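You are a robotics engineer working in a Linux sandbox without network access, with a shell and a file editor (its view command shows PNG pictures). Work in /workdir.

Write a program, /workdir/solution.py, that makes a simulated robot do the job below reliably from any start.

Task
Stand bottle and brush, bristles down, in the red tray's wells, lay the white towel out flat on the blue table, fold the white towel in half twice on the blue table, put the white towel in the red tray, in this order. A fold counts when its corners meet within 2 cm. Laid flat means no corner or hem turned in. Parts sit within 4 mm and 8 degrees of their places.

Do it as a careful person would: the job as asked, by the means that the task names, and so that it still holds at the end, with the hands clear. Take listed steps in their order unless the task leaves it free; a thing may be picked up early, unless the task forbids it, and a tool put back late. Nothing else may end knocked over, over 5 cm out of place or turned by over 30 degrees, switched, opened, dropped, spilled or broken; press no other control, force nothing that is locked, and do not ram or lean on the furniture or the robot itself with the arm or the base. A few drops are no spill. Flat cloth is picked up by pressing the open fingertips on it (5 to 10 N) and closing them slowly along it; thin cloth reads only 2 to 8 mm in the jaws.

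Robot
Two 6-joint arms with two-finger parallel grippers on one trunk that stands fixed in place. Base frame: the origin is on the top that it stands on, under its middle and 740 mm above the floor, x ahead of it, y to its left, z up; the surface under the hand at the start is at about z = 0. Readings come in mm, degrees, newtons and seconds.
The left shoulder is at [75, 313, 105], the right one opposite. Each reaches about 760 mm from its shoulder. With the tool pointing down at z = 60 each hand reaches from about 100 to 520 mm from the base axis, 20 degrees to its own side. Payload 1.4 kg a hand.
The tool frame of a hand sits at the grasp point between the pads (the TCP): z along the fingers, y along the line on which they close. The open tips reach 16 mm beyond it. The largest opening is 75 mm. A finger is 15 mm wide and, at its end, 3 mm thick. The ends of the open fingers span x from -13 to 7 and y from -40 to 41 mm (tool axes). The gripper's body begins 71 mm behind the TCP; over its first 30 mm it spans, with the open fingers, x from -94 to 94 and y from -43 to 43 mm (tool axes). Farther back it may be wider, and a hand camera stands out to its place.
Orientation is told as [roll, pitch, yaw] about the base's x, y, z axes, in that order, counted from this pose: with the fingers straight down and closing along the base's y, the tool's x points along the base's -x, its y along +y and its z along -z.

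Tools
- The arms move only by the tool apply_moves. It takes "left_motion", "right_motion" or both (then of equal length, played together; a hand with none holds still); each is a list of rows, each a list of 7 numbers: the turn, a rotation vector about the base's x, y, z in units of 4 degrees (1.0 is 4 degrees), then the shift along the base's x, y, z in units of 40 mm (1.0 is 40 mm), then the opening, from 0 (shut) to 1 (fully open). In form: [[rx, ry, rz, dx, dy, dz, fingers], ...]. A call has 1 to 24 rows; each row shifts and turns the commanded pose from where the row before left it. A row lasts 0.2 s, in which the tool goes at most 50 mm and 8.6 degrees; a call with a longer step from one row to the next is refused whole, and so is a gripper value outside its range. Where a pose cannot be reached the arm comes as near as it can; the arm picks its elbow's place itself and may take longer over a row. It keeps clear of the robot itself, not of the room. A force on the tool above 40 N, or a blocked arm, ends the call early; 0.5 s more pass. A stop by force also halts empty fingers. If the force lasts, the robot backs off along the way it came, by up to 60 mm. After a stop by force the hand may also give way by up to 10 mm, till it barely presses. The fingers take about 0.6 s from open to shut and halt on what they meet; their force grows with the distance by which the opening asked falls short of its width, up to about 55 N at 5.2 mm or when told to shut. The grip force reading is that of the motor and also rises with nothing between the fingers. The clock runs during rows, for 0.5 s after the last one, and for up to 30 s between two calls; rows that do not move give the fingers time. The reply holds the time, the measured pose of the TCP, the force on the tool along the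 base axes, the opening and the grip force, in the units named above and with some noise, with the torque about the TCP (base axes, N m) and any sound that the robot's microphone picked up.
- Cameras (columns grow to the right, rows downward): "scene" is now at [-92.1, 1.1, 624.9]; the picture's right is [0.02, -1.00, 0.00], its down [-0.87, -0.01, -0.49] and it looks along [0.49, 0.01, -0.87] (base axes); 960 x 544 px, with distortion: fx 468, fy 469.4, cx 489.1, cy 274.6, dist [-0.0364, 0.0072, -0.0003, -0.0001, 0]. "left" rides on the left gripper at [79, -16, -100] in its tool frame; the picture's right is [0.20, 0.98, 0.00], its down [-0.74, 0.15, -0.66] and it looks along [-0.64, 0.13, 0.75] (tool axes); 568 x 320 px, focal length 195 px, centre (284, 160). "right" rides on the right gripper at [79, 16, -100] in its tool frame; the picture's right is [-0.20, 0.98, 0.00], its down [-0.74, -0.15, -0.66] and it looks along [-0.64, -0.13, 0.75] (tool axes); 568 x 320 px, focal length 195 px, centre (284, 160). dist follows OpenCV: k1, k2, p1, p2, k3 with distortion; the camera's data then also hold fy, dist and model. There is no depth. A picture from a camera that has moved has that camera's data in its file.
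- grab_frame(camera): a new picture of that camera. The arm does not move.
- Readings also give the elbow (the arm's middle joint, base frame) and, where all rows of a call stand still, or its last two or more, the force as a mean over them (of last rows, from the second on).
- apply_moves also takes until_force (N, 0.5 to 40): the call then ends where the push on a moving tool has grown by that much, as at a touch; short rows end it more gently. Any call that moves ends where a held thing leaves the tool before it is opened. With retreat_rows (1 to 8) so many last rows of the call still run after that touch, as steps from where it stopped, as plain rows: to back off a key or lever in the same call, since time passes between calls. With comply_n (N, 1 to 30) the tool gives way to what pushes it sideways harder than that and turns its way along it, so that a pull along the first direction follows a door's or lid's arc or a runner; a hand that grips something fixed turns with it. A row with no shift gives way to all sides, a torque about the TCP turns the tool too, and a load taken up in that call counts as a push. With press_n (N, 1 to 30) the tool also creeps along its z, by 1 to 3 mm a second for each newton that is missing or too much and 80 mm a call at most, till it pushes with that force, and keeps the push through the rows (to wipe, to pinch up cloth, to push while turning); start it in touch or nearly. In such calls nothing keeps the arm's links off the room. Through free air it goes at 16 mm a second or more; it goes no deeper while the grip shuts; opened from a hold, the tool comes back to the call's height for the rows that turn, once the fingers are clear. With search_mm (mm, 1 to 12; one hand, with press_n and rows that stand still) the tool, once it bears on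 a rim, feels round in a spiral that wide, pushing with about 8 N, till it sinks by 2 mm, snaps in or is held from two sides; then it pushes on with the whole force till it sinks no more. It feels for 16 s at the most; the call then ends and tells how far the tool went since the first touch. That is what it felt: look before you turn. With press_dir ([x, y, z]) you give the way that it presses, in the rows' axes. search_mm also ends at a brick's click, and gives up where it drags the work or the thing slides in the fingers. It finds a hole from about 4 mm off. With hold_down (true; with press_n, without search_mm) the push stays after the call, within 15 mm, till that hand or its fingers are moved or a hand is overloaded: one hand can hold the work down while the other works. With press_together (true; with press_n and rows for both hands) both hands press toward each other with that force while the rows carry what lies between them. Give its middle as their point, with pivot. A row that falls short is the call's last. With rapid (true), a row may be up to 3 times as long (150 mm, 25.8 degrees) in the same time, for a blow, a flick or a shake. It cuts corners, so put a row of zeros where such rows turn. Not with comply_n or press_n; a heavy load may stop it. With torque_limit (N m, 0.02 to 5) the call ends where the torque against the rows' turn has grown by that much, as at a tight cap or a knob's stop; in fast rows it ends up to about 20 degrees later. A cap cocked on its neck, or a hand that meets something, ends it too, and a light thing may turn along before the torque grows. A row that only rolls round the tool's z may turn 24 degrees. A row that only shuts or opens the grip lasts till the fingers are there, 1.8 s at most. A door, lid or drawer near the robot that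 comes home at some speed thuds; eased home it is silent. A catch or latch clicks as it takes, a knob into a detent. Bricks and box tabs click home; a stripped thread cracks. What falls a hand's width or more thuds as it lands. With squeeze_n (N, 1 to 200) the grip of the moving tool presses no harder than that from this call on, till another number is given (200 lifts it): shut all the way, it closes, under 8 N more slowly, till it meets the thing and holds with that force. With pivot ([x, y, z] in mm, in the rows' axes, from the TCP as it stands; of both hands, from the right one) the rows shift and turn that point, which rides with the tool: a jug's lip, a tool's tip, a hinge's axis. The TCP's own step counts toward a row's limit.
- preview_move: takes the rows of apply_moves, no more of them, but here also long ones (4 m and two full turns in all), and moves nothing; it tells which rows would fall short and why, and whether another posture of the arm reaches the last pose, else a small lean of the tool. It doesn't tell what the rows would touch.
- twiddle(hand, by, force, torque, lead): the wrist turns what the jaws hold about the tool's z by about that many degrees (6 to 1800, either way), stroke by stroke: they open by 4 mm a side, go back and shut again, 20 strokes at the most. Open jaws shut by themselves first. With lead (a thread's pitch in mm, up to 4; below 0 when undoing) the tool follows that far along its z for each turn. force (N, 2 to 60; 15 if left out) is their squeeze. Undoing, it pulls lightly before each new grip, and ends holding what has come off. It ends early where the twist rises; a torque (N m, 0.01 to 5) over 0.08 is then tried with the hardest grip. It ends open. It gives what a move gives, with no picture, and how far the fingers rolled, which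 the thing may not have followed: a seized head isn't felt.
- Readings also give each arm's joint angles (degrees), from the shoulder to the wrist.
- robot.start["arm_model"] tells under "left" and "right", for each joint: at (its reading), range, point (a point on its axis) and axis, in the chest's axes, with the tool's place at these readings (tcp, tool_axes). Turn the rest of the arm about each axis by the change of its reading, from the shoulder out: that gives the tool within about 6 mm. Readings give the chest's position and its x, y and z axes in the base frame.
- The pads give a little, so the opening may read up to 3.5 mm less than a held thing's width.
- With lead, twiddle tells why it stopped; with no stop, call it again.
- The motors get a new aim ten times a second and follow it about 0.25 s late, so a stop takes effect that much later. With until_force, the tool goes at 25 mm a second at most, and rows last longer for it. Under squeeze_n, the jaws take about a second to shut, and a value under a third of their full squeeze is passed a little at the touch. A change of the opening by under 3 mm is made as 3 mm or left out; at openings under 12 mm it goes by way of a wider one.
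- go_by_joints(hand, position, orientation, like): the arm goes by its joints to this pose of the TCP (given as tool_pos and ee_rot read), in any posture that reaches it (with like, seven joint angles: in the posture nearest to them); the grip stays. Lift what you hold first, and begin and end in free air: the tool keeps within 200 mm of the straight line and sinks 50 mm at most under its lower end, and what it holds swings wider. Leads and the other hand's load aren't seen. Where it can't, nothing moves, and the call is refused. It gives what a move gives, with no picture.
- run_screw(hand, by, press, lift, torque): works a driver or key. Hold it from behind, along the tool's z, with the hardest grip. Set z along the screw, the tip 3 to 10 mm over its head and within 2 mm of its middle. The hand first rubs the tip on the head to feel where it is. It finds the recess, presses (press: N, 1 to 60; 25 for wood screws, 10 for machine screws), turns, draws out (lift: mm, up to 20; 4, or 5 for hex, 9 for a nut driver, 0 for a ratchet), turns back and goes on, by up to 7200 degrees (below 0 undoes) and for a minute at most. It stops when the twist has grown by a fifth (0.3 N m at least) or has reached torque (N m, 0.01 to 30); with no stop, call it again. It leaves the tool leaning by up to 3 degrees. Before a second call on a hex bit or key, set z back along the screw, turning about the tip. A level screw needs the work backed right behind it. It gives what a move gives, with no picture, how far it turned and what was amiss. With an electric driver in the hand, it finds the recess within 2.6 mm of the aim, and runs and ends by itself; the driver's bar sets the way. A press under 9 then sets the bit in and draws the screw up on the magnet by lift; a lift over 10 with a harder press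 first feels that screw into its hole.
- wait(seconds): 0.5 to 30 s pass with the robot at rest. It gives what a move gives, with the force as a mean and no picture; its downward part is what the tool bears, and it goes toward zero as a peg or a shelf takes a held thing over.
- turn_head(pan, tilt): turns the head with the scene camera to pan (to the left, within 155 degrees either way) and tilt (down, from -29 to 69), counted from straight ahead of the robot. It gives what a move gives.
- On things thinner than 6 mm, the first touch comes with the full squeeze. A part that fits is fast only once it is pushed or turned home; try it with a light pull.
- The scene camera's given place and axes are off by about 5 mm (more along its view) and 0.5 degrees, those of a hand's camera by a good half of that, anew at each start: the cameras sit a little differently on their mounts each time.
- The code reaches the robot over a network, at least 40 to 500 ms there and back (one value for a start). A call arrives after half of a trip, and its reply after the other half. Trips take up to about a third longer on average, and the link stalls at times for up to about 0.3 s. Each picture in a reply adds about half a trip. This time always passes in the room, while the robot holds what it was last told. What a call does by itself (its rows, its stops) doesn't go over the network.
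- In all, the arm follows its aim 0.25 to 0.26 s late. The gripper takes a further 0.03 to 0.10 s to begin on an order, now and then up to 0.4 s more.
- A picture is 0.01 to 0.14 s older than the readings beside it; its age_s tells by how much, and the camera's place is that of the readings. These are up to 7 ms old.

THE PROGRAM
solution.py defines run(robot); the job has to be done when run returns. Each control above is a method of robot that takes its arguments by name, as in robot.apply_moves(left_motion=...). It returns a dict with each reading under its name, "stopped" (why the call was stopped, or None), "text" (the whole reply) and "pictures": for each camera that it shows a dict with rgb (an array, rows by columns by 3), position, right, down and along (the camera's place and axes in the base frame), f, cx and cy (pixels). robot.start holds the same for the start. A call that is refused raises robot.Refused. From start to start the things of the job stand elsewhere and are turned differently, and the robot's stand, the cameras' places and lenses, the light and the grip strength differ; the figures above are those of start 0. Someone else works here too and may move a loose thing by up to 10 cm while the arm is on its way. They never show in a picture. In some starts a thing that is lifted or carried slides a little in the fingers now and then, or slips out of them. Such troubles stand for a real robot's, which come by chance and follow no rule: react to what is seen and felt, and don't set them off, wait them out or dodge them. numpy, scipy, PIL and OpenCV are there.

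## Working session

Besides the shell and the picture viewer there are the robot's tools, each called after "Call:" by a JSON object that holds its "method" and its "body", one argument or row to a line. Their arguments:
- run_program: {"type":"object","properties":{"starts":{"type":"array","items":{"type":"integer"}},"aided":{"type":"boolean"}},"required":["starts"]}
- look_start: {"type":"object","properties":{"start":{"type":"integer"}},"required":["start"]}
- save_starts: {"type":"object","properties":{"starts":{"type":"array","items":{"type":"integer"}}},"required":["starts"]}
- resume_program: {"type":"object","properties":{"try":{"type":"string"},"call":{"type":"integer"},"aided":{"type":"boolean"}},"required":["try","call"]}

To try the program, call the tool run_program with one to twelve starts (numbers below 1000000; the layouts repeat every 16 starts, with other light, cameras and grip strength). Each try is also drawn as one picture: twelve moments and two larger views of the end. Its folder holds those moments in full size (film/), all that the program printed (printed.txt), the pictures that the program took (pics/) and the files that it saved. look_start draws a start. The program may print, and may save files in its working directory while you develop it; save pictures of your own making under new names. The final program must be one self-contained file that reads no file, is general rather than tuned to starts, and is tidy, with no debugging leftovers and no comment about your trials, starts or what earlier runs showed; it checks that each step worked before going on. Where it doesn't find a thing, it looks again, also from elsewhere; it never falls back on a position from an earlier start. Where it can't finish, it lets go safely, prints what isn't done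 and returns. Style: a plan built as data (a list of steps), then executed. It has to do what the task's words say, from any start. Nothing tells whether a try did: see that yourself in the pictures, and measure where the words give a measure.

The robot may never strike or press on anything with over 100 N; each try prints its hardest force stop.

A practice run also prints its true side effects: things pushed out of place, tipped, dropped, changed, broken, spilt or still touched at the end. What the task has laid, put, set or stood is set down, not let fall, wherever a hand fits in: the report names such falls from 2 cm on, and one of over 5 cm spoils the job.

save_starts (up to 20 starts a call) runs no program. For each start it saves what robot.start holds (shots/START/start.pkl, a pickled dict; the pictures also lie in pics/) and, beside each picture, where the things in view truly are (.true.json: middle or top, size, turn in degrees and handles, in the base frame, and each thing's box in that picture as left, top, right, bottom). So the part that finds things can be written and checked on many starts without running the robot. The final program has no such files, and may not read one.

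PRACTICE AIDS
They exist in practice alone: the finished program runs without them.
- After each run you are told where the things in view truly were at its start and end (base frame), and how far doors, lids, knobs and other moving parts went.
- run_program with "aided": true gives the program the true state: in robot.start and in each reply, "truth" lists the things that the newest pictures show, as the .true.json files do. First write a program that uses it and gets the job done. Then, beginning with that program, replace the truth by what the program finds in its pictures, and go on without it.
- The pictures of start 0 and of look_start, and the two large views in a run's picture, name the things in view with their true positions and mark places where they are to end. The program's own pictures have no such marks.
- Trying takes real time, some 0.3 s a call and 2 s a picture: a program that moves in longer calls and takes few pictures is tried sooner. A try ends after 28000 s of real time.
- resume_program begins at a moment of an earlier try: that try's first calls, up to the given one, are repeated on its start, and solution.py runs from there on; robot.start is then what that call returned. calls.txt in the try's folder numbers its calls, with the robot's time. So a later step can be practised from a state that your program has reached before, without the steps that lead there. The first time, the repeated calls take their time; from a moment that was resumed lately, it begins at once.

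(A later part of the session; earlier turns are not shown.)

```bash
cd /workdir && ls && wc -l src/*.py && cat src/i_cloth.py
```

```text
dev
final_072.py
pics
runs
shots
solution.py
src
src_028
src_029
src_030
src_036
src_043
src_047
src_048
src_051
src_070
src_071
start0
  131 src/a_geom.py
  146 src/b_rig.py
   68 src/c_view.py
  119 src/d_shapes.py
  108 src/e_find.py
   50 src/f_cell.py
  330 src/g_parts.py
  150 src/h_towel.py
  427 src/i_cloth.py
   72 src/z_plan.py
 1601 total
# ---------------------------------------------------------------- handling the towel

# The opening to begin with, the inner fingertip's depth from the hem, the fingers' tilt toward the cloth, the push,
# and how well the hand's picture has to agree with the towel's outline.
Pinch = namedtuple("Pinch", "gap depth tilt force agreement")
FINE_PINCH, FIRM_PINCH = Pinch(32, 17, 17, 4, 0.72), Pinch(34, 18, 12, 5, 0.72)
MIDDLING_PINCH, DEEP_PINCH = Pinch(42, 27, 9, 5, 0.68), Pinch(50, 34, 10, 7, 0.5)
INWARD = {"left": -1, "right": 1}


def lowest_tip(rotation, gap):
    """How far the lower fingertip lies under the tool's point."""
    return abs(rotation[2, 1]) * gap / 2 - rotation[2] @ BETWEEN_TIPS


def tool_pose(hand, tips, rotation):
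    """The pose that has the fingertips at a point, with the rotation or as near to it as the arm allows."""
    rotation = within_reach(hand, tips - rotation @ BETWEEN_TIPS + 8 * UP, rotation)
    return tips - rotation @ BETWEEN_TIPS, rotation


def touch_down(rig, hand, force):
    rig.nudge({hand: UP * (lowest_tip(rig.rotation(hand), rig.gap[hand]) + 5 - rig.position(hand)[2])},
              pace=6, until_force=12)
    rig.press([hand], force)
    if rig.position(hand)[2] - lowest_tip(rig.rotation(hand), rig.gap[hand]) > 26:
        raise Trouble("the fingers have not come down to the table")


def pinch(cell, hand, towel, spot, aside, inward, yaw, style, hover=30.0, trust=(40, 40), error=0.0):
    """Pinch up the hem at aside from a spot of the outline; gives what seen_by_hand made of that spot.

    The spot is moved by the error already known, then by the hand's own sighting: by trust at most, along the hem
    and across it.
    """
    rig, spot = cell.rig, spot + error
    place = at_height(spot + aside + inward * style.depth / 2, hover + 25)
    outward = level(place - ARM_FOOT[hand])

    def pose(spot, twist):
        rotation = leaned(hand, place + 12 * outward, pointing(facing(yaw + twist), inward, style.tilt),
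                          outward - min(outward @ inward, 0) * inward)
        if rotation is None:
            raise Trouble("the towel is out of reach")
        inner_tip = rotation @ (BETWEEN_TIPS + [0, np.sign(rotation[:, 1] @ inward) * style.gap / 2, 0])
        return at_height(spot + aside + inward * style.depth - turn(-UP * twist) @ inner_tip,
                         hover + lowest_tip(rotation, style.gap)), rotation

    rig.travel({hand: pose(spot, 0)}, gap=style.gap)
    rig.settle({hand: pose(spot, 0)[0]}, 4.0)
    if all(rig.gap.values()):
        still_there(cell, towel)
    seen, twist = seen_by_hand(cell, hand, towel.moved(error), spot, style.agreement)
    spot = spot + sum(way * np.clip((seen - spot) @ way, -most, most)
                      for way, most in zip((left_of(inward), inward), trust))
    rig.go(hand, *pose(spot, twist), pace=20)
    rig.settle({hand: pose(spot, twist)[0]}, 1.5)
    touch_down(rig, hand, style.force)
    SHOW('pressed', [hand])  #D
    count, still = int(style.gap / 8), (0 * UP, 0 * UP)
    closing = [(0 * UP, inward * 0.45 * style.gap / count, style.gap * (1 - row / count))
               for row in range(1, count + 1)]
    rig.play({hand: [(*still, style.gap)] * 2 + closing + [(*still, 0)] * 3},
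             press_n=style.force, press_dir=[0, 0, -1], squeeze_n=200)
    rig.fingers([hand], 0)
    rig.lift_off([hand])
    SHOW('pinched', [hand])  #D
    still_holding(rig, [hand])
    return spot, twist


def carry(rig, paths, pace):
    if not rig.move(paths, pace=pace):
        raise Trouble("a hand was stopped while it carried the towel")
    still_holding(rig, paths)


def slide(cell, towel, spots, ways):
    """Press on the cloth at a spot for each hand and slide it along the table."""
    rig, hovers = cell.rig, {}
    for hand, yaw in zip(HANDS, (-120, -45)):
        farther = max(spots[hand], spots[hand] + ways[hand], key=lambda spot: span(spot - ARM_FOOT[hand]))
        hovers[hand] = tool_pose(hand, spots[hand] + 40 * UP, tool_pose(hand, farther + 40 * UP, facing(yaw))[1])
    rig.travel(hovers, gap=16)
    rig.settle({hand: hovers[hand][0] for hand in HANDS}, 4.0)
    still_there(cell, towel)
    for hand in HANDS:
        rig.nudge({hand: UP * (12 - rig.fingertips(hand)[2])}, pace=6, until_force=12)
    rig.press(HANDS, 5)
    SHOW('slide')  #D
    rig.nudge(ways, pace=12, press_n=5, press_dir=[0, 0, -1])
    SHOW('slid'); NOTE('ways', *ways.values())  #D
    rig.lift_off(HANDS)
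    rig.shift(HANDS, 40 * UP, pace=20)


def towel_lane(cell, margin=23):
    """The y of the towel's left and right end where it lies between the tray and the blue table's right edge."""
    right = cell.table[0, 1] + margin
    return {"left": right + TOWEL_LENGTH, "right": right}


def nearest_hem(y, spare=0.0):
    """The least x at which the right hand can still work at a hem, with so much room to spare."""
    foot_x, foot_y, _ = ARM_FOOT["right"]
    return max(172.0 + spare, foot_x + np.sqrt(max((150 + spare) ** 2 - (y - foot_y) ** 2, 0)))


# ---------------------------------------------------------------- laying it flat

def take_long_edge(cell, towel):
    """Pull the towel's left edge straight by its far corner, then take its near corner too."""
    rig = cell.rig
    corner, _, back = towel.corner(heading(45))
    pinch(cell, "right", towel, corner, 40 * back, left_of(back), bearing(-back), DEEP_PINCH, hover=40, trust=(10, 10))
    start = rig.position("right")
    pulled = np.array([615.0, min(start[1], -110.0), 60.0])
    trailing = towel.corner(heading(140))[0]
    trailing = pulled + min(span(trailing - pulled), 385) * level(trailing - pulled)
    edge = -np.degrees(np.arcsin(np.clip((trailing[1] + 220) / 350, 0.5, 0.75)))
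    swung = at_height(trailing + 350 * heading(edge), 70)
    carry(rig, {"right": [(start + 25 * UP, rig.rotation("right")), (pulled, facing(0)), (swung, facing(-30))]}, 15)

    for _ in range(5):
        towel = survey_towel(cell, ["left"])
        corner, _, short_edge = towel.corner(heading(edge + 140))
        crowding = corner[1] + 45 - cell.in_tray([0, -165, 0])[1]
        if crowding > 0:
            carry(rig, {"right": [(rig.position("right") + heading(-62) * (1.6 * crowding + 15), facing(-30))]}, 15)
            continue
        try:
            pinch(cell, "left", towel, corner, 14 * left_of(short_edge), short_edge, bearing(short_edge) + 90,
                  DEEP_PINCH)
            return
        except Trouble:
            rig.withdraw(["left"])
    raise Trouble("the towel's second corner could not be taken")


def take_near_corners(cell, towel, ahead, styles):
    """Pinch both near corners with the first style that holds; gives where each hand saw its corner, and its twist."""
    sightings = {}
    for hand, aside in zip(HANDS, (-13, 17)):
        for style in styles:
            try:
                sightings[hand] = pinch(cell, hand, towel, towel.near[hand], aside * left_of(ahead), ahead,
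                                        bearing(ahead) - 90, style)
                break
            except Trouble:
                if cell.rig.gap[hand] or style is styles[-1]:
                    raise
                cell.rig.withdraw([hand])
    return sightings


def lay_towel(cell, margins, lag):
    """Hang the towel up by the held edge and lay it down away from the robot, the left hand behind by lag.

    The loose hem is first dragged a little way, which pulls it out where it has landed tucked under.
    """
    rig, lane = cell.rig, towel_lane(cell)
    rows = {hand: lane[hand] + INWARD[hand] * margins[hand] for hand in HANDS}
    nearest = next(x for x in range(185, 300, 5)
                   if leaned("right", np.array([x, rows["right"], 325]), facing(-90)) is not None)
    hung = {"left": np.array([nearest - lag, rows["left"], 325]), "right": np.array([nearest, rows["right"], 325])}

    held = {hand: rig.position(hand) for hand in HANDS}
    yaws = {hand: yaw_of(rig.rotation(hand)) for hand in HANDS}
    first, last = (points["right"] - points["left"] for points in (held, hung))
    centre, goal = held["left"] + first / 2, np.array([340, hung["left"][1] + last[1] / 2, 325])
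    paths = {hand: [] for hand in HANDS}
    for share in np.arange(1, 9) / 8:
        half = heading(bearing(first) * (1 - share) + bearing(last) * share) \
            * (span(first) * (1 - share) + span(last) * share) / 2
        point = centre + (goal - centre) * [share, share, share ** 0.6]
        for hand in HANDS:
            paths[hand].append((point + INWARD[hand] * half, facing(yaws[hand] * (1 - share) - 90 * share)))
    carry(rig, paths, 25)

    cell.look('scene')  #D
    stations = ((60, 330), (0, 325), (5, 288), (45, 271), (103, 256),
                (148, 216), (203, 153), (256, 88), (296, 48), (328, 35))
    carry(rig, {hand: [(at_height(hung[hand] + [x, 0, 0], z), facing(-90)) for x, z in stations] for hand in HANDS}, 19)
    SHOW('laid')  #D
    rig.fingers(HANDS, 45, rows=2)
    rig.shift(HANDS, [22, 0, 5], 70 * UP, pace=14)


def smooth_towel(cell, towel):
    """Draw the towel square and taut by two corners."""
    lane, nearest = towel_lane(cell), min(corner[0] for corner in towel.near.values())
    least = nearest_hem(lane["right"], 16)
    if nearest > least + 8:
        corners, outward, x = towel.near, -towel.ahead, max(min(nearest - 35, 220), least)
    else:
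        corners, outward = towel.far, towel.ahead
        x = min(max(max(corner[0] for corner in towel.far.values()) + 20, least + TOWEL_WIDTH + 10), 535)
    slide(cell, towel, {hand: corners[hand] - 30 * outward + 32 * INWARD[hand] * towel.left for hand in HANDS},
          {hand: np.array([x, lane[hand] - 4 * INWARD[hand], 0]) - corners[hand] for hand in HANDS})


def flatten_towel(cell):
    """Spread a crumpled towel; smooth one that is laid out, or turn it over where smoothing is not enough."""
    towel = survey_towel(cell)
    spread, before, cell.towel_was = towel.area / TOWEL_LENGTH / TOWEL_WIDTH, cell.towel_was, None
    if spread < 0.78 or towel.lengths().min() < 0.8 * TOWEL_LENGTH:
        take_long_edge(cell, towel)
        lay_towel(cell, {"left": 18, "right": 36}, 55 if cell.rig.opening("left") > 3.9 else 12)
        cell.towel_was = "laid"
    elif before == "smoothed" and not towel.is_flat() or before == "laid" and spread < 0.93:
        take_near_corners(cell, towel, towel.ahead, (MIDDLING_PINCH, DEEP_PINCH))
        lay_towel(cell, {"left": 12, "right": 12}, 5)
        cell.towel_was = "laid"
    else:
        smooth_towel(cell, towel)
        cell.towel_was = "smoothed"


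def towel_lies_flat(cell):
    """Flat, all on the blue table, and with room for a hand at both near corners."""
    towel = survey_towel(cell)
    NOTE('flat', towel.lengths(), towel.depths(), towel.is_flat(), round(towel.area / TOWEL_LENGTH / TOWEL_WIDTH, 3))  #D
    return (towel.is_flat() and over_table(towel.outline, cell.table, 3).all() and abs(bearing(towel.ahead)) < 5
            and towel.near["left"][1] < cell.in_tray([0, -165, 0])[1] - 18
            and towel.near["right"][0] > nearest_hem(towel.near["right"][1], 6))


# ---------------------------------------------------------------- folding and stowing it

def fold_away(cell):
    """First fold: both hands lay the near corners on the far ones.

    They stop short by the lip that unrolls from the fingers. The upper layer is laid a little to the right,
    for it comes out longer on the inside of the second fold.
    """
    rig, towel = cell.rig, survey_towel(cell)
    ahead = level(sum(towel.far.values()) - sum(towel.near.values()))
    inward = {hand: INWARD[hand] * left_of(ahead) for hand in HANDS}
    offsets = {"left": 27 * inward["left"] - 13 * ahead, "right": 11 * inward["right"] - 10.5 * ahead}
    room = min(towel.near["right"][0] - nearest_hem(towel.near["right"][1]), towel.near["left"][0] - 160)
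    pull = -ahead * np.clip(room, 8, 85)
    starts, far, twists = {}, {}, {}
    sightings = take_near_corners(cell, towel, ahead, (FINE_PINCH, FIRM_PINCH, MIDDLING_PINCH))
    for hand, (near, twists[hand]) in sightings.items():
        starts[hand] = near + (offsets[hand] @ inward[hand]) * inward[hand] + pull
        far[hand] = towel.far[hand] + near - towel.near[hand] + pull
        NOTE('held', hand, rig.fingertips(hand) - near)  #D
    cell.look('scene')  #D

    def pose(hand, share, z):
        tips = at_height(starts[hand] + share * (far[hand] + offsets[hand] - starts[hand]), z)
        position, rotation = tool_pose(hand, tips, facing(bearing(ahead) - 90 + twists[hand]))
        return position + UP * share * sag(rotation), rotation

    def arc(*stations):
        return {hand: [pose(hand, *station) for station in stations] for hand in HANDS}

    def sight():
        """Follow the far corners; gives by how much the fingertips miss their marks."""
        far.update({hand: corner_seen(cell, hand, far[hand], ahead, inward[hand]) for hand in HANDS})
        return max(abs((far[hand] + offsets[hand] - rig.fingertips(hand)) @ ahead) for hand in HANDS)

    def close_in(share, z, within):
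        carry(rig, arc((share, z)), 10)
        rig.settle({hand: pose(hand, share, z)[0] for hand in HANDS}, within)

    carry(rig, arc((0.0, 16)), 8)
    SHOW('pulled'); cell.look('scene')  #D
    carry(rig, arc((0.08, 45), (0.28, 88), (0.5, 103), (0.7, 84), (0.8, 58), (0.86, 44)), 16)
    sight()
    close_in(0.965, 30, 2.0)
    sight()
    close_in(1.0, 20, 1.5)
    if sight() > 1.5:
        NOTE('chase')  #D
        carry(rig, arc((1.0, 34)), 10)
        close_in(1.0, 20, 1.2)
    SHOW('over'); NOTE('tips', rig.fingertips('left'), rig.fingertips('right')); cell.look('left'); cell.look('right'); cell.look('scene')  #D
    rig.play({hand: [(0 * UP, 4 * ahead, gap) for gap in (14, 28)] for hand in HANDS})
    rig.shift(HANDS, 14 * ahead + 6 * UP, 70 * UP, pace=12)


def folded_to(cell, length, depth):
    towel = survey_towel(cell)
    NOTE('size', towel.lengths(), towel.depths())  #D
    return towel.measures(length, depth)


def draw_strip(cell):
    """Slide the folded strip in line with the tray, with room for a hand between them."""
    towel, lane = survey_towel(cell), towel_lane(cell, 18)
    length, back = towel.lengths().mean(), towel.depths().mean() / 2 - 38
    ends = {hand: (towel.near[hand] + towel.far[hand]) / 2 for hand in HANDS}
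    goals = {hand: np.array([cell.tray[0][0] - 3, lane["right"] + length * (hand == "left"), 0]) for hand in HANDS}
    along = level(ends["left"] - ends["right"])
    spots = {hand: ends[hand] + 60 * INWARD[hand] * along + back * left_of(along) for hand in HANDS}
    slide(cell, towel, spots, {hand: goals[hand] + [-back, 60 * INWARD[hand], 0] - spots[hand] for hand in HANDS})


def strip_in_line(cell):
    towel = survey_towel(cell)
    ends = {hand: (towel.near[hand] + towel.far[hand]) / 2 for hand in HANDS}
    NOTE('in line', *ends.values())  #D
    return (towel.measures(TOWEL_LENGTH, TOWEL_WIDTH / 2) and over_table(towel.outline, cell.table, 0).all()
            and all(abs(end[0] - cell.tray[0][0]) < 24 for end in ends.values())
            and ends["left"][1] < cell.in_tray([0, -165, 0])[1] - 36)


def fold_across(cell):
    """Second fold: the right hand lays the strip's left end on its right end, crease on crease."""
    rig, towel = cell.rig, survey_towel(cell)
    across = level(towel.far["right"] + towel.near["right"] - towel.far["left"] - towel.near["left"])
    ahead, grip = left_of(across), 80
    marks, middles = {}, {}
    for hand, outward in (("left", -across), ("right", across)):
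        crease = towel.edge(towel.near[hand] + 40 * ahead - 35 * outward, -ahead)
        marks[hand], middles[hand] = (towel.edge(crease + depth * ahead, outward) for depth in (20, grip))

    def pose(tips, twist, tilt, lean=0.0):
        return tool_pose("right", tips, pointing(pointing(facing(bearing(ahead) + twist), ahead, lean), -across, tilt))

    def sight(end, tilt):
        rig.travel({"right": pose(marks[end] + 10 * ahead + 36 * UP, 0, tilt)}, gap=12)
        seen, twist = seen_by_hand(cell, "right", towel, marks[end])
        return seen - marks[end], twist

    def reach(tips, twist):
        rig.go("right", *pose(tips, twist, 40), pace=10)
        rig.settle({"right": pose(tips, twist, 40)[0]}, 1.2)

    end_error, last_twist = sight("right", 40)
    target, last_twist = middles["right"] + end_error - 2 * ahead - 9 * across + 26 * UP, last_twist - 7
    reach(target, last_twist)
    beyond = end_beyond_fingers(cell, across)
    NOTE('dry', beyond, rig.fingertips('right') - target)  #D
    target = target + across * ((rig.fingertips("right") - target) @ across + beyond - 9)
    error = sight("left", -MIDDLING_PINCH.tilt)[0]
    source, twist = pinch(cell, "right", towel, middles["left"], 0 * UP, across, bearing(ahead), MIDDLING_PINCH,
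                          hover=34, trust=(0, 20), error=error)
    start, lean = rig.fingertips("right"), max(np.degrees(np.arcsin(rig.rotation("right")[:, 2] @ ahead)) - 3, 0)
    target = target + ahead * (0.6 * lean + 0.4 * (source - middles["left"] - end_error) @ ahead)
    NOTE('held', start - source); cell.look('scene')  #D

    def arc(*stations):
        return {"right": [pose(at_height(start + share * (target - start), z), twist + share * (last_twist - twist),
                               tilt, lean) for share, z, tilt in stations]}

    carry(rig, arc((0.08, 62, -8), (0.28, 127, 0), (0.5, 156, 15), (0.7, 137, 30), (0.86, 96, 40), (0.94, 56, 40)), 16)
    SHOW('short', ['right']); cell.look('scene'); cell.look('right')  #D
    carry(rig, arc((1.0, 26, 40)), 10)
    rig.settle({"right": arc((1.0, 26, 40))["right"][0][0]}, 1.2)
    with suppress(Trouble): NOTE('beyond', end_beyond_fingers(cell, across))  #D
    SHOW('over', ['right']); NOTE('tips', rig.fingertips('right'), target); cell.look('right'); cell.look('scene')  #D
    rig.fingers(["right"], 22, rows=2)
    rig.shift(["right"], 25 * across + 15 * UP, 10 * across + 55 * UP, pace=12)


def scoop_crease(cell, towel, crease):
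    """Slide the left hand's lower finger under the packet's crease and close on all its layers."""
    rig, inward, gap = cell.rig, -towel.left, 54
    rotation = pointing(facing(bearing(towel.ahead)), inward, 63)
    hover = crease - 42 * inward + 25 * UP - rotation @ (BETWEEN_TIPS + [0, gap / 2, 0])
    rig.travel({"left": (hover, rotation)}, gap=gap)
    rig.settle({"left": hover}, 2.5)
    still_there(cell, towel)
    touch_down(rig, "left", 4)
    floor = rig.position("left")[2]
    rig.lift_off(["left"], 2)
    for way in (17, 22):
        rig.nudge({"left": way * inward}, pace=7.5)
        rig.bear_down("left", 2, floor + 2.5, rows=4)
    if rig.position("left")[2] > floor + 4.5:
        raise Trouble("the finger has not come down beside the crease")
    rig.nudge({"left": 15 * inward + 2 * UP}, pace=5)
    SHOW('under', ['left']); cell.look('left')  #D
    openings = *range(gap - 4, 20, -4), 14, 7, 0, 0
    rig.play({"left": [(0 * UP, -1.2 * UP * (20 < opening < 46), opening) for opening in openings]})


def nip_crease(cell, crease):
    """Take the packet's crease from above, as is needed where it lies by or in the tray."""
    rig = cell.rig
    if cell.from_tray(crease)[1] > 70:
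        raise Trouble("no hand fits between the towel and the wells")
    rig.travel({"left": tool_pose("left", crease + cell.tray_shift + [0, -10, 80], facing(0))}, gap=44)
    rig.nudge({"left": -55 * UP}, pace=6, until_force=12)
    rig.press(["left"], 5, rows=10)
    rig.fingers(["left"], 0, rows=7, press_n=5, press_dir=[0, 0, -1])
    rig.fingers(["left"], 0, rows=2)


def stow_towel(cell):
    """Take the packet by its crease and draw it over the rim into the tray, until its open end is inside too."""
    rig, towel = cell.rig, survey_towel(cell)
    crease = towel.edge((sum(towel.near.values()) + sum(towel.far.values())) / 4, towel.left)
    if cell.from_tray(crease)[1] < -320:
        scoop_crease(cell, towel, crease)
    else:
        nip_crease(cell, crease)
    rig.lift_off(["left"])
    SHOW('crease', ['left']); cell.look('scene'); cell.look('left')  #D
    still_holding(rig, ["left"])

    def poses(*stations):
        return [(cell.in_tray([0, y, z]) + cell.tray_shift, pointing(facing(0), heading(-90), tilt))
                for y, z, tilt in stations if y > min(cell.from_tray(crease)[1], 10)]

    lifted = rig.position("left") + [0, 25, 28], pointing(rig.rotation("left"), heading(90), 13)
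    carry(rig, {"left": [lifted] + poses((-250, 85, 35), (-180, 125, 30), (-80, 135, 30))}, 14)
    SHOW('raised', ['left']); cell.look('scene')  #D
    carry(rig, {"left": poses((-20, 108, 30), (20, 75, 15), (42, 46, 0))}, 14)
    more = 0.0
    for _ in range(2):
        more = np.clip(more - 136 - packet_end(cell), more, 40)
        NOTE('more', more)  #D
        carry(rig, {"left": poses((42 + more, 46, -0.6 * more))}, 10)
    SHOW('stowed', ['left']); cell.look('scene')  #D
    rig.fingers(["left"], 36)
    rig.shift(["left"], [0, -10 - more, 90], pace=15)


def towel_in_tray(cell):
    outline = cell.from_tray(survey_towel(cell).outline)
    NOTE('in tray', outline.min(0), outline.max(0))  #D
    return bool(np.all((outline[:, :2] > [-110, -163]) & (outline[:, :2] < [130, 112])))
```

```bash
cd /workdir && cat src/h_towel.py src/z_plan.py
```

```text
# ---------------------------------------------------------------- seeing the towel

TOWEL_LENGTH, TOWEL_WIDTH = 420.0, 295.0


class Towel:
    """The towel's outline on the table, clockwise from above, as the scene camera sees it."""

    def __init__(self, outline):
        outline = outline[::-1] if cv2.contourArea(outline[:, :2].astype(np.float32), True) > 0 else outline
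        self.outline = along_loop(outline, outline[:, :2], 1.0)[0]
        flat = self.outline[:, :2].astype(np.float32)
        self.area = cv2.contourArea(flat)
        self.ahead = heading(wrapped(cv2.minAreaRect(flat)[2], 90))
        self.left = left_of(self.ahead)
        self.far, self.near = ({hand: self.corner(way * self.ahead + side * self.left)[0]
                                for hand, side in zip(HANDS, (1, -1))} for way in (1, -1))

    def corner(self, direction):
        """The outline's outermost point toward a direction, and the ways along the outline from it."""
        index = int(np.argmax(self.outline @ direction))
        run = lambda steps: np.take(self.outline, index + steps, 0, mode="wrap")
        return (at_height(run(0), 0), *(level(run(way * 110) - run(way * 20)) for way in (1, -1)))

    def edge(self, inside, direction):
        """Where the outline lies from a point within it toward a direction."""
        offsets = self.outline - at_height(inside, self.outline[0, 2])
        beside = (abs(offsets @ left_of(direction)) < 12) & (offsets @ direction > 0)
        if not beside.any():
            raise Trouble("the towel has not the shape that it should have")
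        return at_height(inside, 0) + direction * np.median(offsets[beside] @ direction)

    def moved(self, shift):
        return Towel(self.outline + shift)

    def lengths(self):
        """From left to right, at the near and at the far edge."""
        return np.array([span(row["left"] - row["right"]) for row in (self.near, self.far)])

    def depths(self):
        """From near to far, at the left and at the right end."""
        return np.array([span(self.far[hand] - self.near[hand]) for hand in HANDS])

    def measures(self, length, depth):
        """Whether the outline has about this size; a bulging crease looks wider than it is."""
        excess = np.r_[self.lengths() - length, self.depths() - depth]
        return bool(np.all((excess > -30) & (excess < 42)))

    def is_flat(self):
        """A turned-in corner or hem, or a ruck, shortens a side or takes from the area."""
        lengths, depths = self.lengths(), self.depths()
        return (self.area > 0.957 * TOWEL_LENGTH * TOWEL_WIDTH and max(np.ptp(lengths), np.ptp(depths)) < 20
                and 0.95 < depths.min() / lengths.max() * TOWEL_LENGTH / TOWEL_WIDTH < 1.1)


def find_towel(view, table, arms=()):
    """The largest white patch on the table; arms are points along the upper arms, which are white too."""
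    white = view.mask("white") * (view.light > 0.25)
    for point in arms:
        radius = 42 * view.focal[0] / max((point - view.origin) @ view.axes[2], 100)
        cv2.circle(white, tuple(int(pixel) for pixel in view.project(point)), int(radius), 0, -1)
    points = grid(table[0] + [40, 2], table[1] + [25, 0], 1.0, 5)
    bright = np.pad(despeckled(sample(white, view.project(points)) > 0.5, 5), 20)
    padded = cv2.morphologyEx(bright, cv2.MORPH_CLOSE, cv2.getStructuringElement(cv2.MORPH_ELLIPSE, (17, 17)))
    patches = blobs(padded[20:-20, 20:-20], 8000)
    if not patches:
        return None
    contour = max(cv2.findContours(patches[0].astype(np.uint8), cv2.RETR_EXTERNAL, cv2.CHAIN_APPROX_NONE)[0], key=len)
    contour = cv2.approxPolyDP(contour, 1.0, True)[:, 0]
    return Towel(points[contour[:, 1], contour[:, 0]])


def survey_towel(cell, hands=HANDS):
    """The towel as it is seen with these hands parked."""
    cell.park(hands)
    arms = [point for hand in hands
            for point in np.linspace(ARM_FOOT[hand] + 105 * UP, cell.rig.now[hand + "_elbow"], 20)]
    return cell.survey(lambda view: find_towel(view, cell.table, arms), "towel", park=False)


def still_there(cell, towel):
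    """Make sure that the bare table does not show where the towel lay."""
    view, ways = cell.look("scene"), np.roll(towel.outline, -12, 0) - np.roll(towel.outline, 12, 0)
    inside = towel.outline[None] - 9 * np.array([left_of(level(way)) for way in ways])
    bare = sample(view.mask("table") * (1 - view.mask("white")) * (view.light > -0.35), view.project(inside))
    NOTE('still there', round(float(bare.mean()), 3))  #D
    if bare.mean() > 0.12:
        raise Trouble("the towel has been moved")


def packet_end(cell):
    """The y, in the tray's axes, at which the white of the packet begins."""
    view, points = cell.look("scene"), grid((-60, -230), (60, -60), 2.0, 18)
    white = despeckled(sample(view.mask("white"), view.project(cell.tray[0] + points @ cell.tray[1].T)) > 0.5, 5)
    return points[white.mean(1) > 0.25, 0, 1].min(initial=-60)


def corner_seen(cell, hand, guess, ahead, inward):
    """The end of the far hem near a guess, as a hand sees it."""
    view, points = cell.look(hand), grid(guess - 50, guess + 50, 0.5, 4 + sag(cell.rig.rotation(hand)))
    white = view.mask("white")
    bare_beyond = sample(view.mask("table") * (1 - white), view.project(points + 6 * ahead))
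    patches = blobs(despeckled(sample(white, view.project(points)) * bare_beyond > 0.5, 3), 150)
    if not patches:
        return guess
    corner = at_height(points[patches[0]][np.argmax(points[patches[0]] @ (ahead - inward))], 0)
    NOTE('corner', hand, guess, corner - guess)  #D
    return corner if abs(corner - guess).max() < 45 else guess


def end_beyond_fingers(cell, across):
    """How far the cloth under the right hand's fingertips reaches beyond them."""
    view, steps = cell.look("right"), np.arange(-8, 45, 0.5)
    points = at_height(cell.rig.fingertips("right"), 8) + steps[:, None, None] * across \
        - np.arange(4, 14)[:, None] * left_of(across)
    bare = np.mean(sample(view.red - view.blue, view.project(points)) < 0.25, 1) > 0.5
    if not bare.any():
        raise Trouble("the towel's end is not where it was")
    return steps[bare].min()


def seen_by_hand(cell, hand, towel, spot, least=0.72):
    """Where a spot of the towel's outline lies for a hand, and by how much that hand must turn to be true to it."""
    view, half, slack = cell.look(hand), 70, 40
    marks = view.mask("white") - view.mask("table") * (1 - view.mask("white"))
    around = grid(spot - half - slack, spot + half + slack - 0.5, 1.0, 0)
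    known = np.where(over_table(around, cell.table, 4), -1, around[..., 1] < cell.table[0, 1] - 14).astype(np.float32)
    cv2.fillPoly(known, [np.round(towel.outline[:, :2] - around[0, 0, :2]).astype(np.int32)], 1)
    window = grid((-half, -half), (half, half), 1.0, 4)
    weight = np.exp(-np.sum(window[..., :2] ** 2, 2) / 2 / 34 ** 2)
    steps = -grid((-slack, -slack), (slack + 1, slack + 1), 1.0, 0)
    seen = spot
    for _ in range(2):
        fits = []
        for twist in range(-10, 11, 2):
            points = seen + window @ turn(UP * twist).T
            patch = (sample(marks, view.project(points)) * weight).astype(np.float32)
            match = cv2.matchTemplate(known, patch, cv2.TM_CCORR) / (abs(patch).sum() + 1e-6)
            places = seen + steps @ turn(UP * twist).T
            merit = match - 3e-5 * np.sum((places - spot) ** 2, 2) - 1e-4 * twist ** 2
            best = np.unravel_index(np.argmax(merit), merit.shape)
            fits.append((merit[best], match[best], places[best], twist))
        _, agreement, seen, twist = max(fits, key=lambda fit: fit[0])
    NOTE('hand sees', hand, spot, seen - spot, twist, round(agreement, 2))  #D
    if agreement < least:
        raise Trouble("the towel is not where it was")
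    tool = at_height(cell.rig.position(hand), 0)
    return tool + turn(-UP * twist) @ (seen - tool), twist




# ---------------------------------------------------------------- the plan

# A step that builds on the one before is tried again only while that one's result still holds.
Step = namedtuple("Step", "name act worked tries builds_on_last")
PLAN = [
    Step("stand the bottle in its well",
         lambda cell: stand_part(cell, "bottle"), lambda cell: part_stands(cell, "bottle"), 8, False),
    Step("stand the brush in its well",
         lambda cell: stand_part(cell, "brush"), lambda cell: part_stands(cell, "brush"), 8, False),
    Step("lay the towel out flat", flatten_towel, towel_lies_flat, 12, False),
    Step("fold the towel in half",
         fold_away, lambda cell: folded_to(cell, TOWEL_LENGTH, TOWEL_WIDTH / 2), 4, True),
    Step("draw the folded towel in line with the tray", draw_strip, strip_in_line, 5, True),
    Step("fold the towel in half again",
         fold_across, lambda cell: folded_to(cell, TOWEL_LENGTH / 2, TOWEL_WIDTH / 2), 4, True),
    Step("put the towel in the tray", stow_towel, towel_in_tray, 3, False),
]


def let_go(cell):
    """Set down whatever the hands hold, and take them away."""
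    rig = cell.rig
    for hand in HANDS:
        if rig.gap[hand] == 0:
            rig.fingers([hand], 0, rows=2)
            if rig.opening(hand) > 12:
                rig.bear_down(hand, 4, floor=45)
            elif rig.opening(hand) > 0.7:
                rig.go(hand, at_height(rig.position(hand), 40), pace=10, until_force=12)
    rig.withdraw([hand for hand in HANDS if rig.gap[hand] == 0 or rig.position(hand)[2] < 170])


def attempt(cell, step):
    try:
        NOTE('STEP', step.act.__name__); _WATCH[0] = step.name.split()[2] if 'stand' in step.name else 'towel'  #D
        step.act(cell)
    except (Trouble, cell.robot.Refused) as trouble:
        print(f"{step.name}: {trouble}")
        SHOW('trouble')  #D
        with suppress(Trouble, cell.robot.Refused):
            let_go(cell)


def holds(cell, step):
    try:
        return step.worked(cell)
    except (Trouble, cell.robot.Refused) as trouble:
        print(f"{step.name}: {trouble}")
        return False


def can_begin(cell, index):
    return not PLAN[index].builds_on_last or holds(cell, PLAN[index - 1])


def run(robot):
    cell, index, tries_left = Cell(robot), 0, [step.tries for step in PLAN]
    while index < len(PLAN) and tries_left[index]:
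        tries_left[index] -= 1
        attempt(cell, PLAN[index])
        NOTE('CHECK', PLAN[index].name)  #D
        if holds(cell, PLAN[index]):
            index += 1
        elif not can_begin(cell, index):
            if not can_begin(cell, index - 1):
                break
            index -= 1
    if index < len(PLAN):
        print("Not done:", "; ".join(step.name for step in PLAN[index:]))
    NOTE('STEP end'); cell.look('scene')  #D
```

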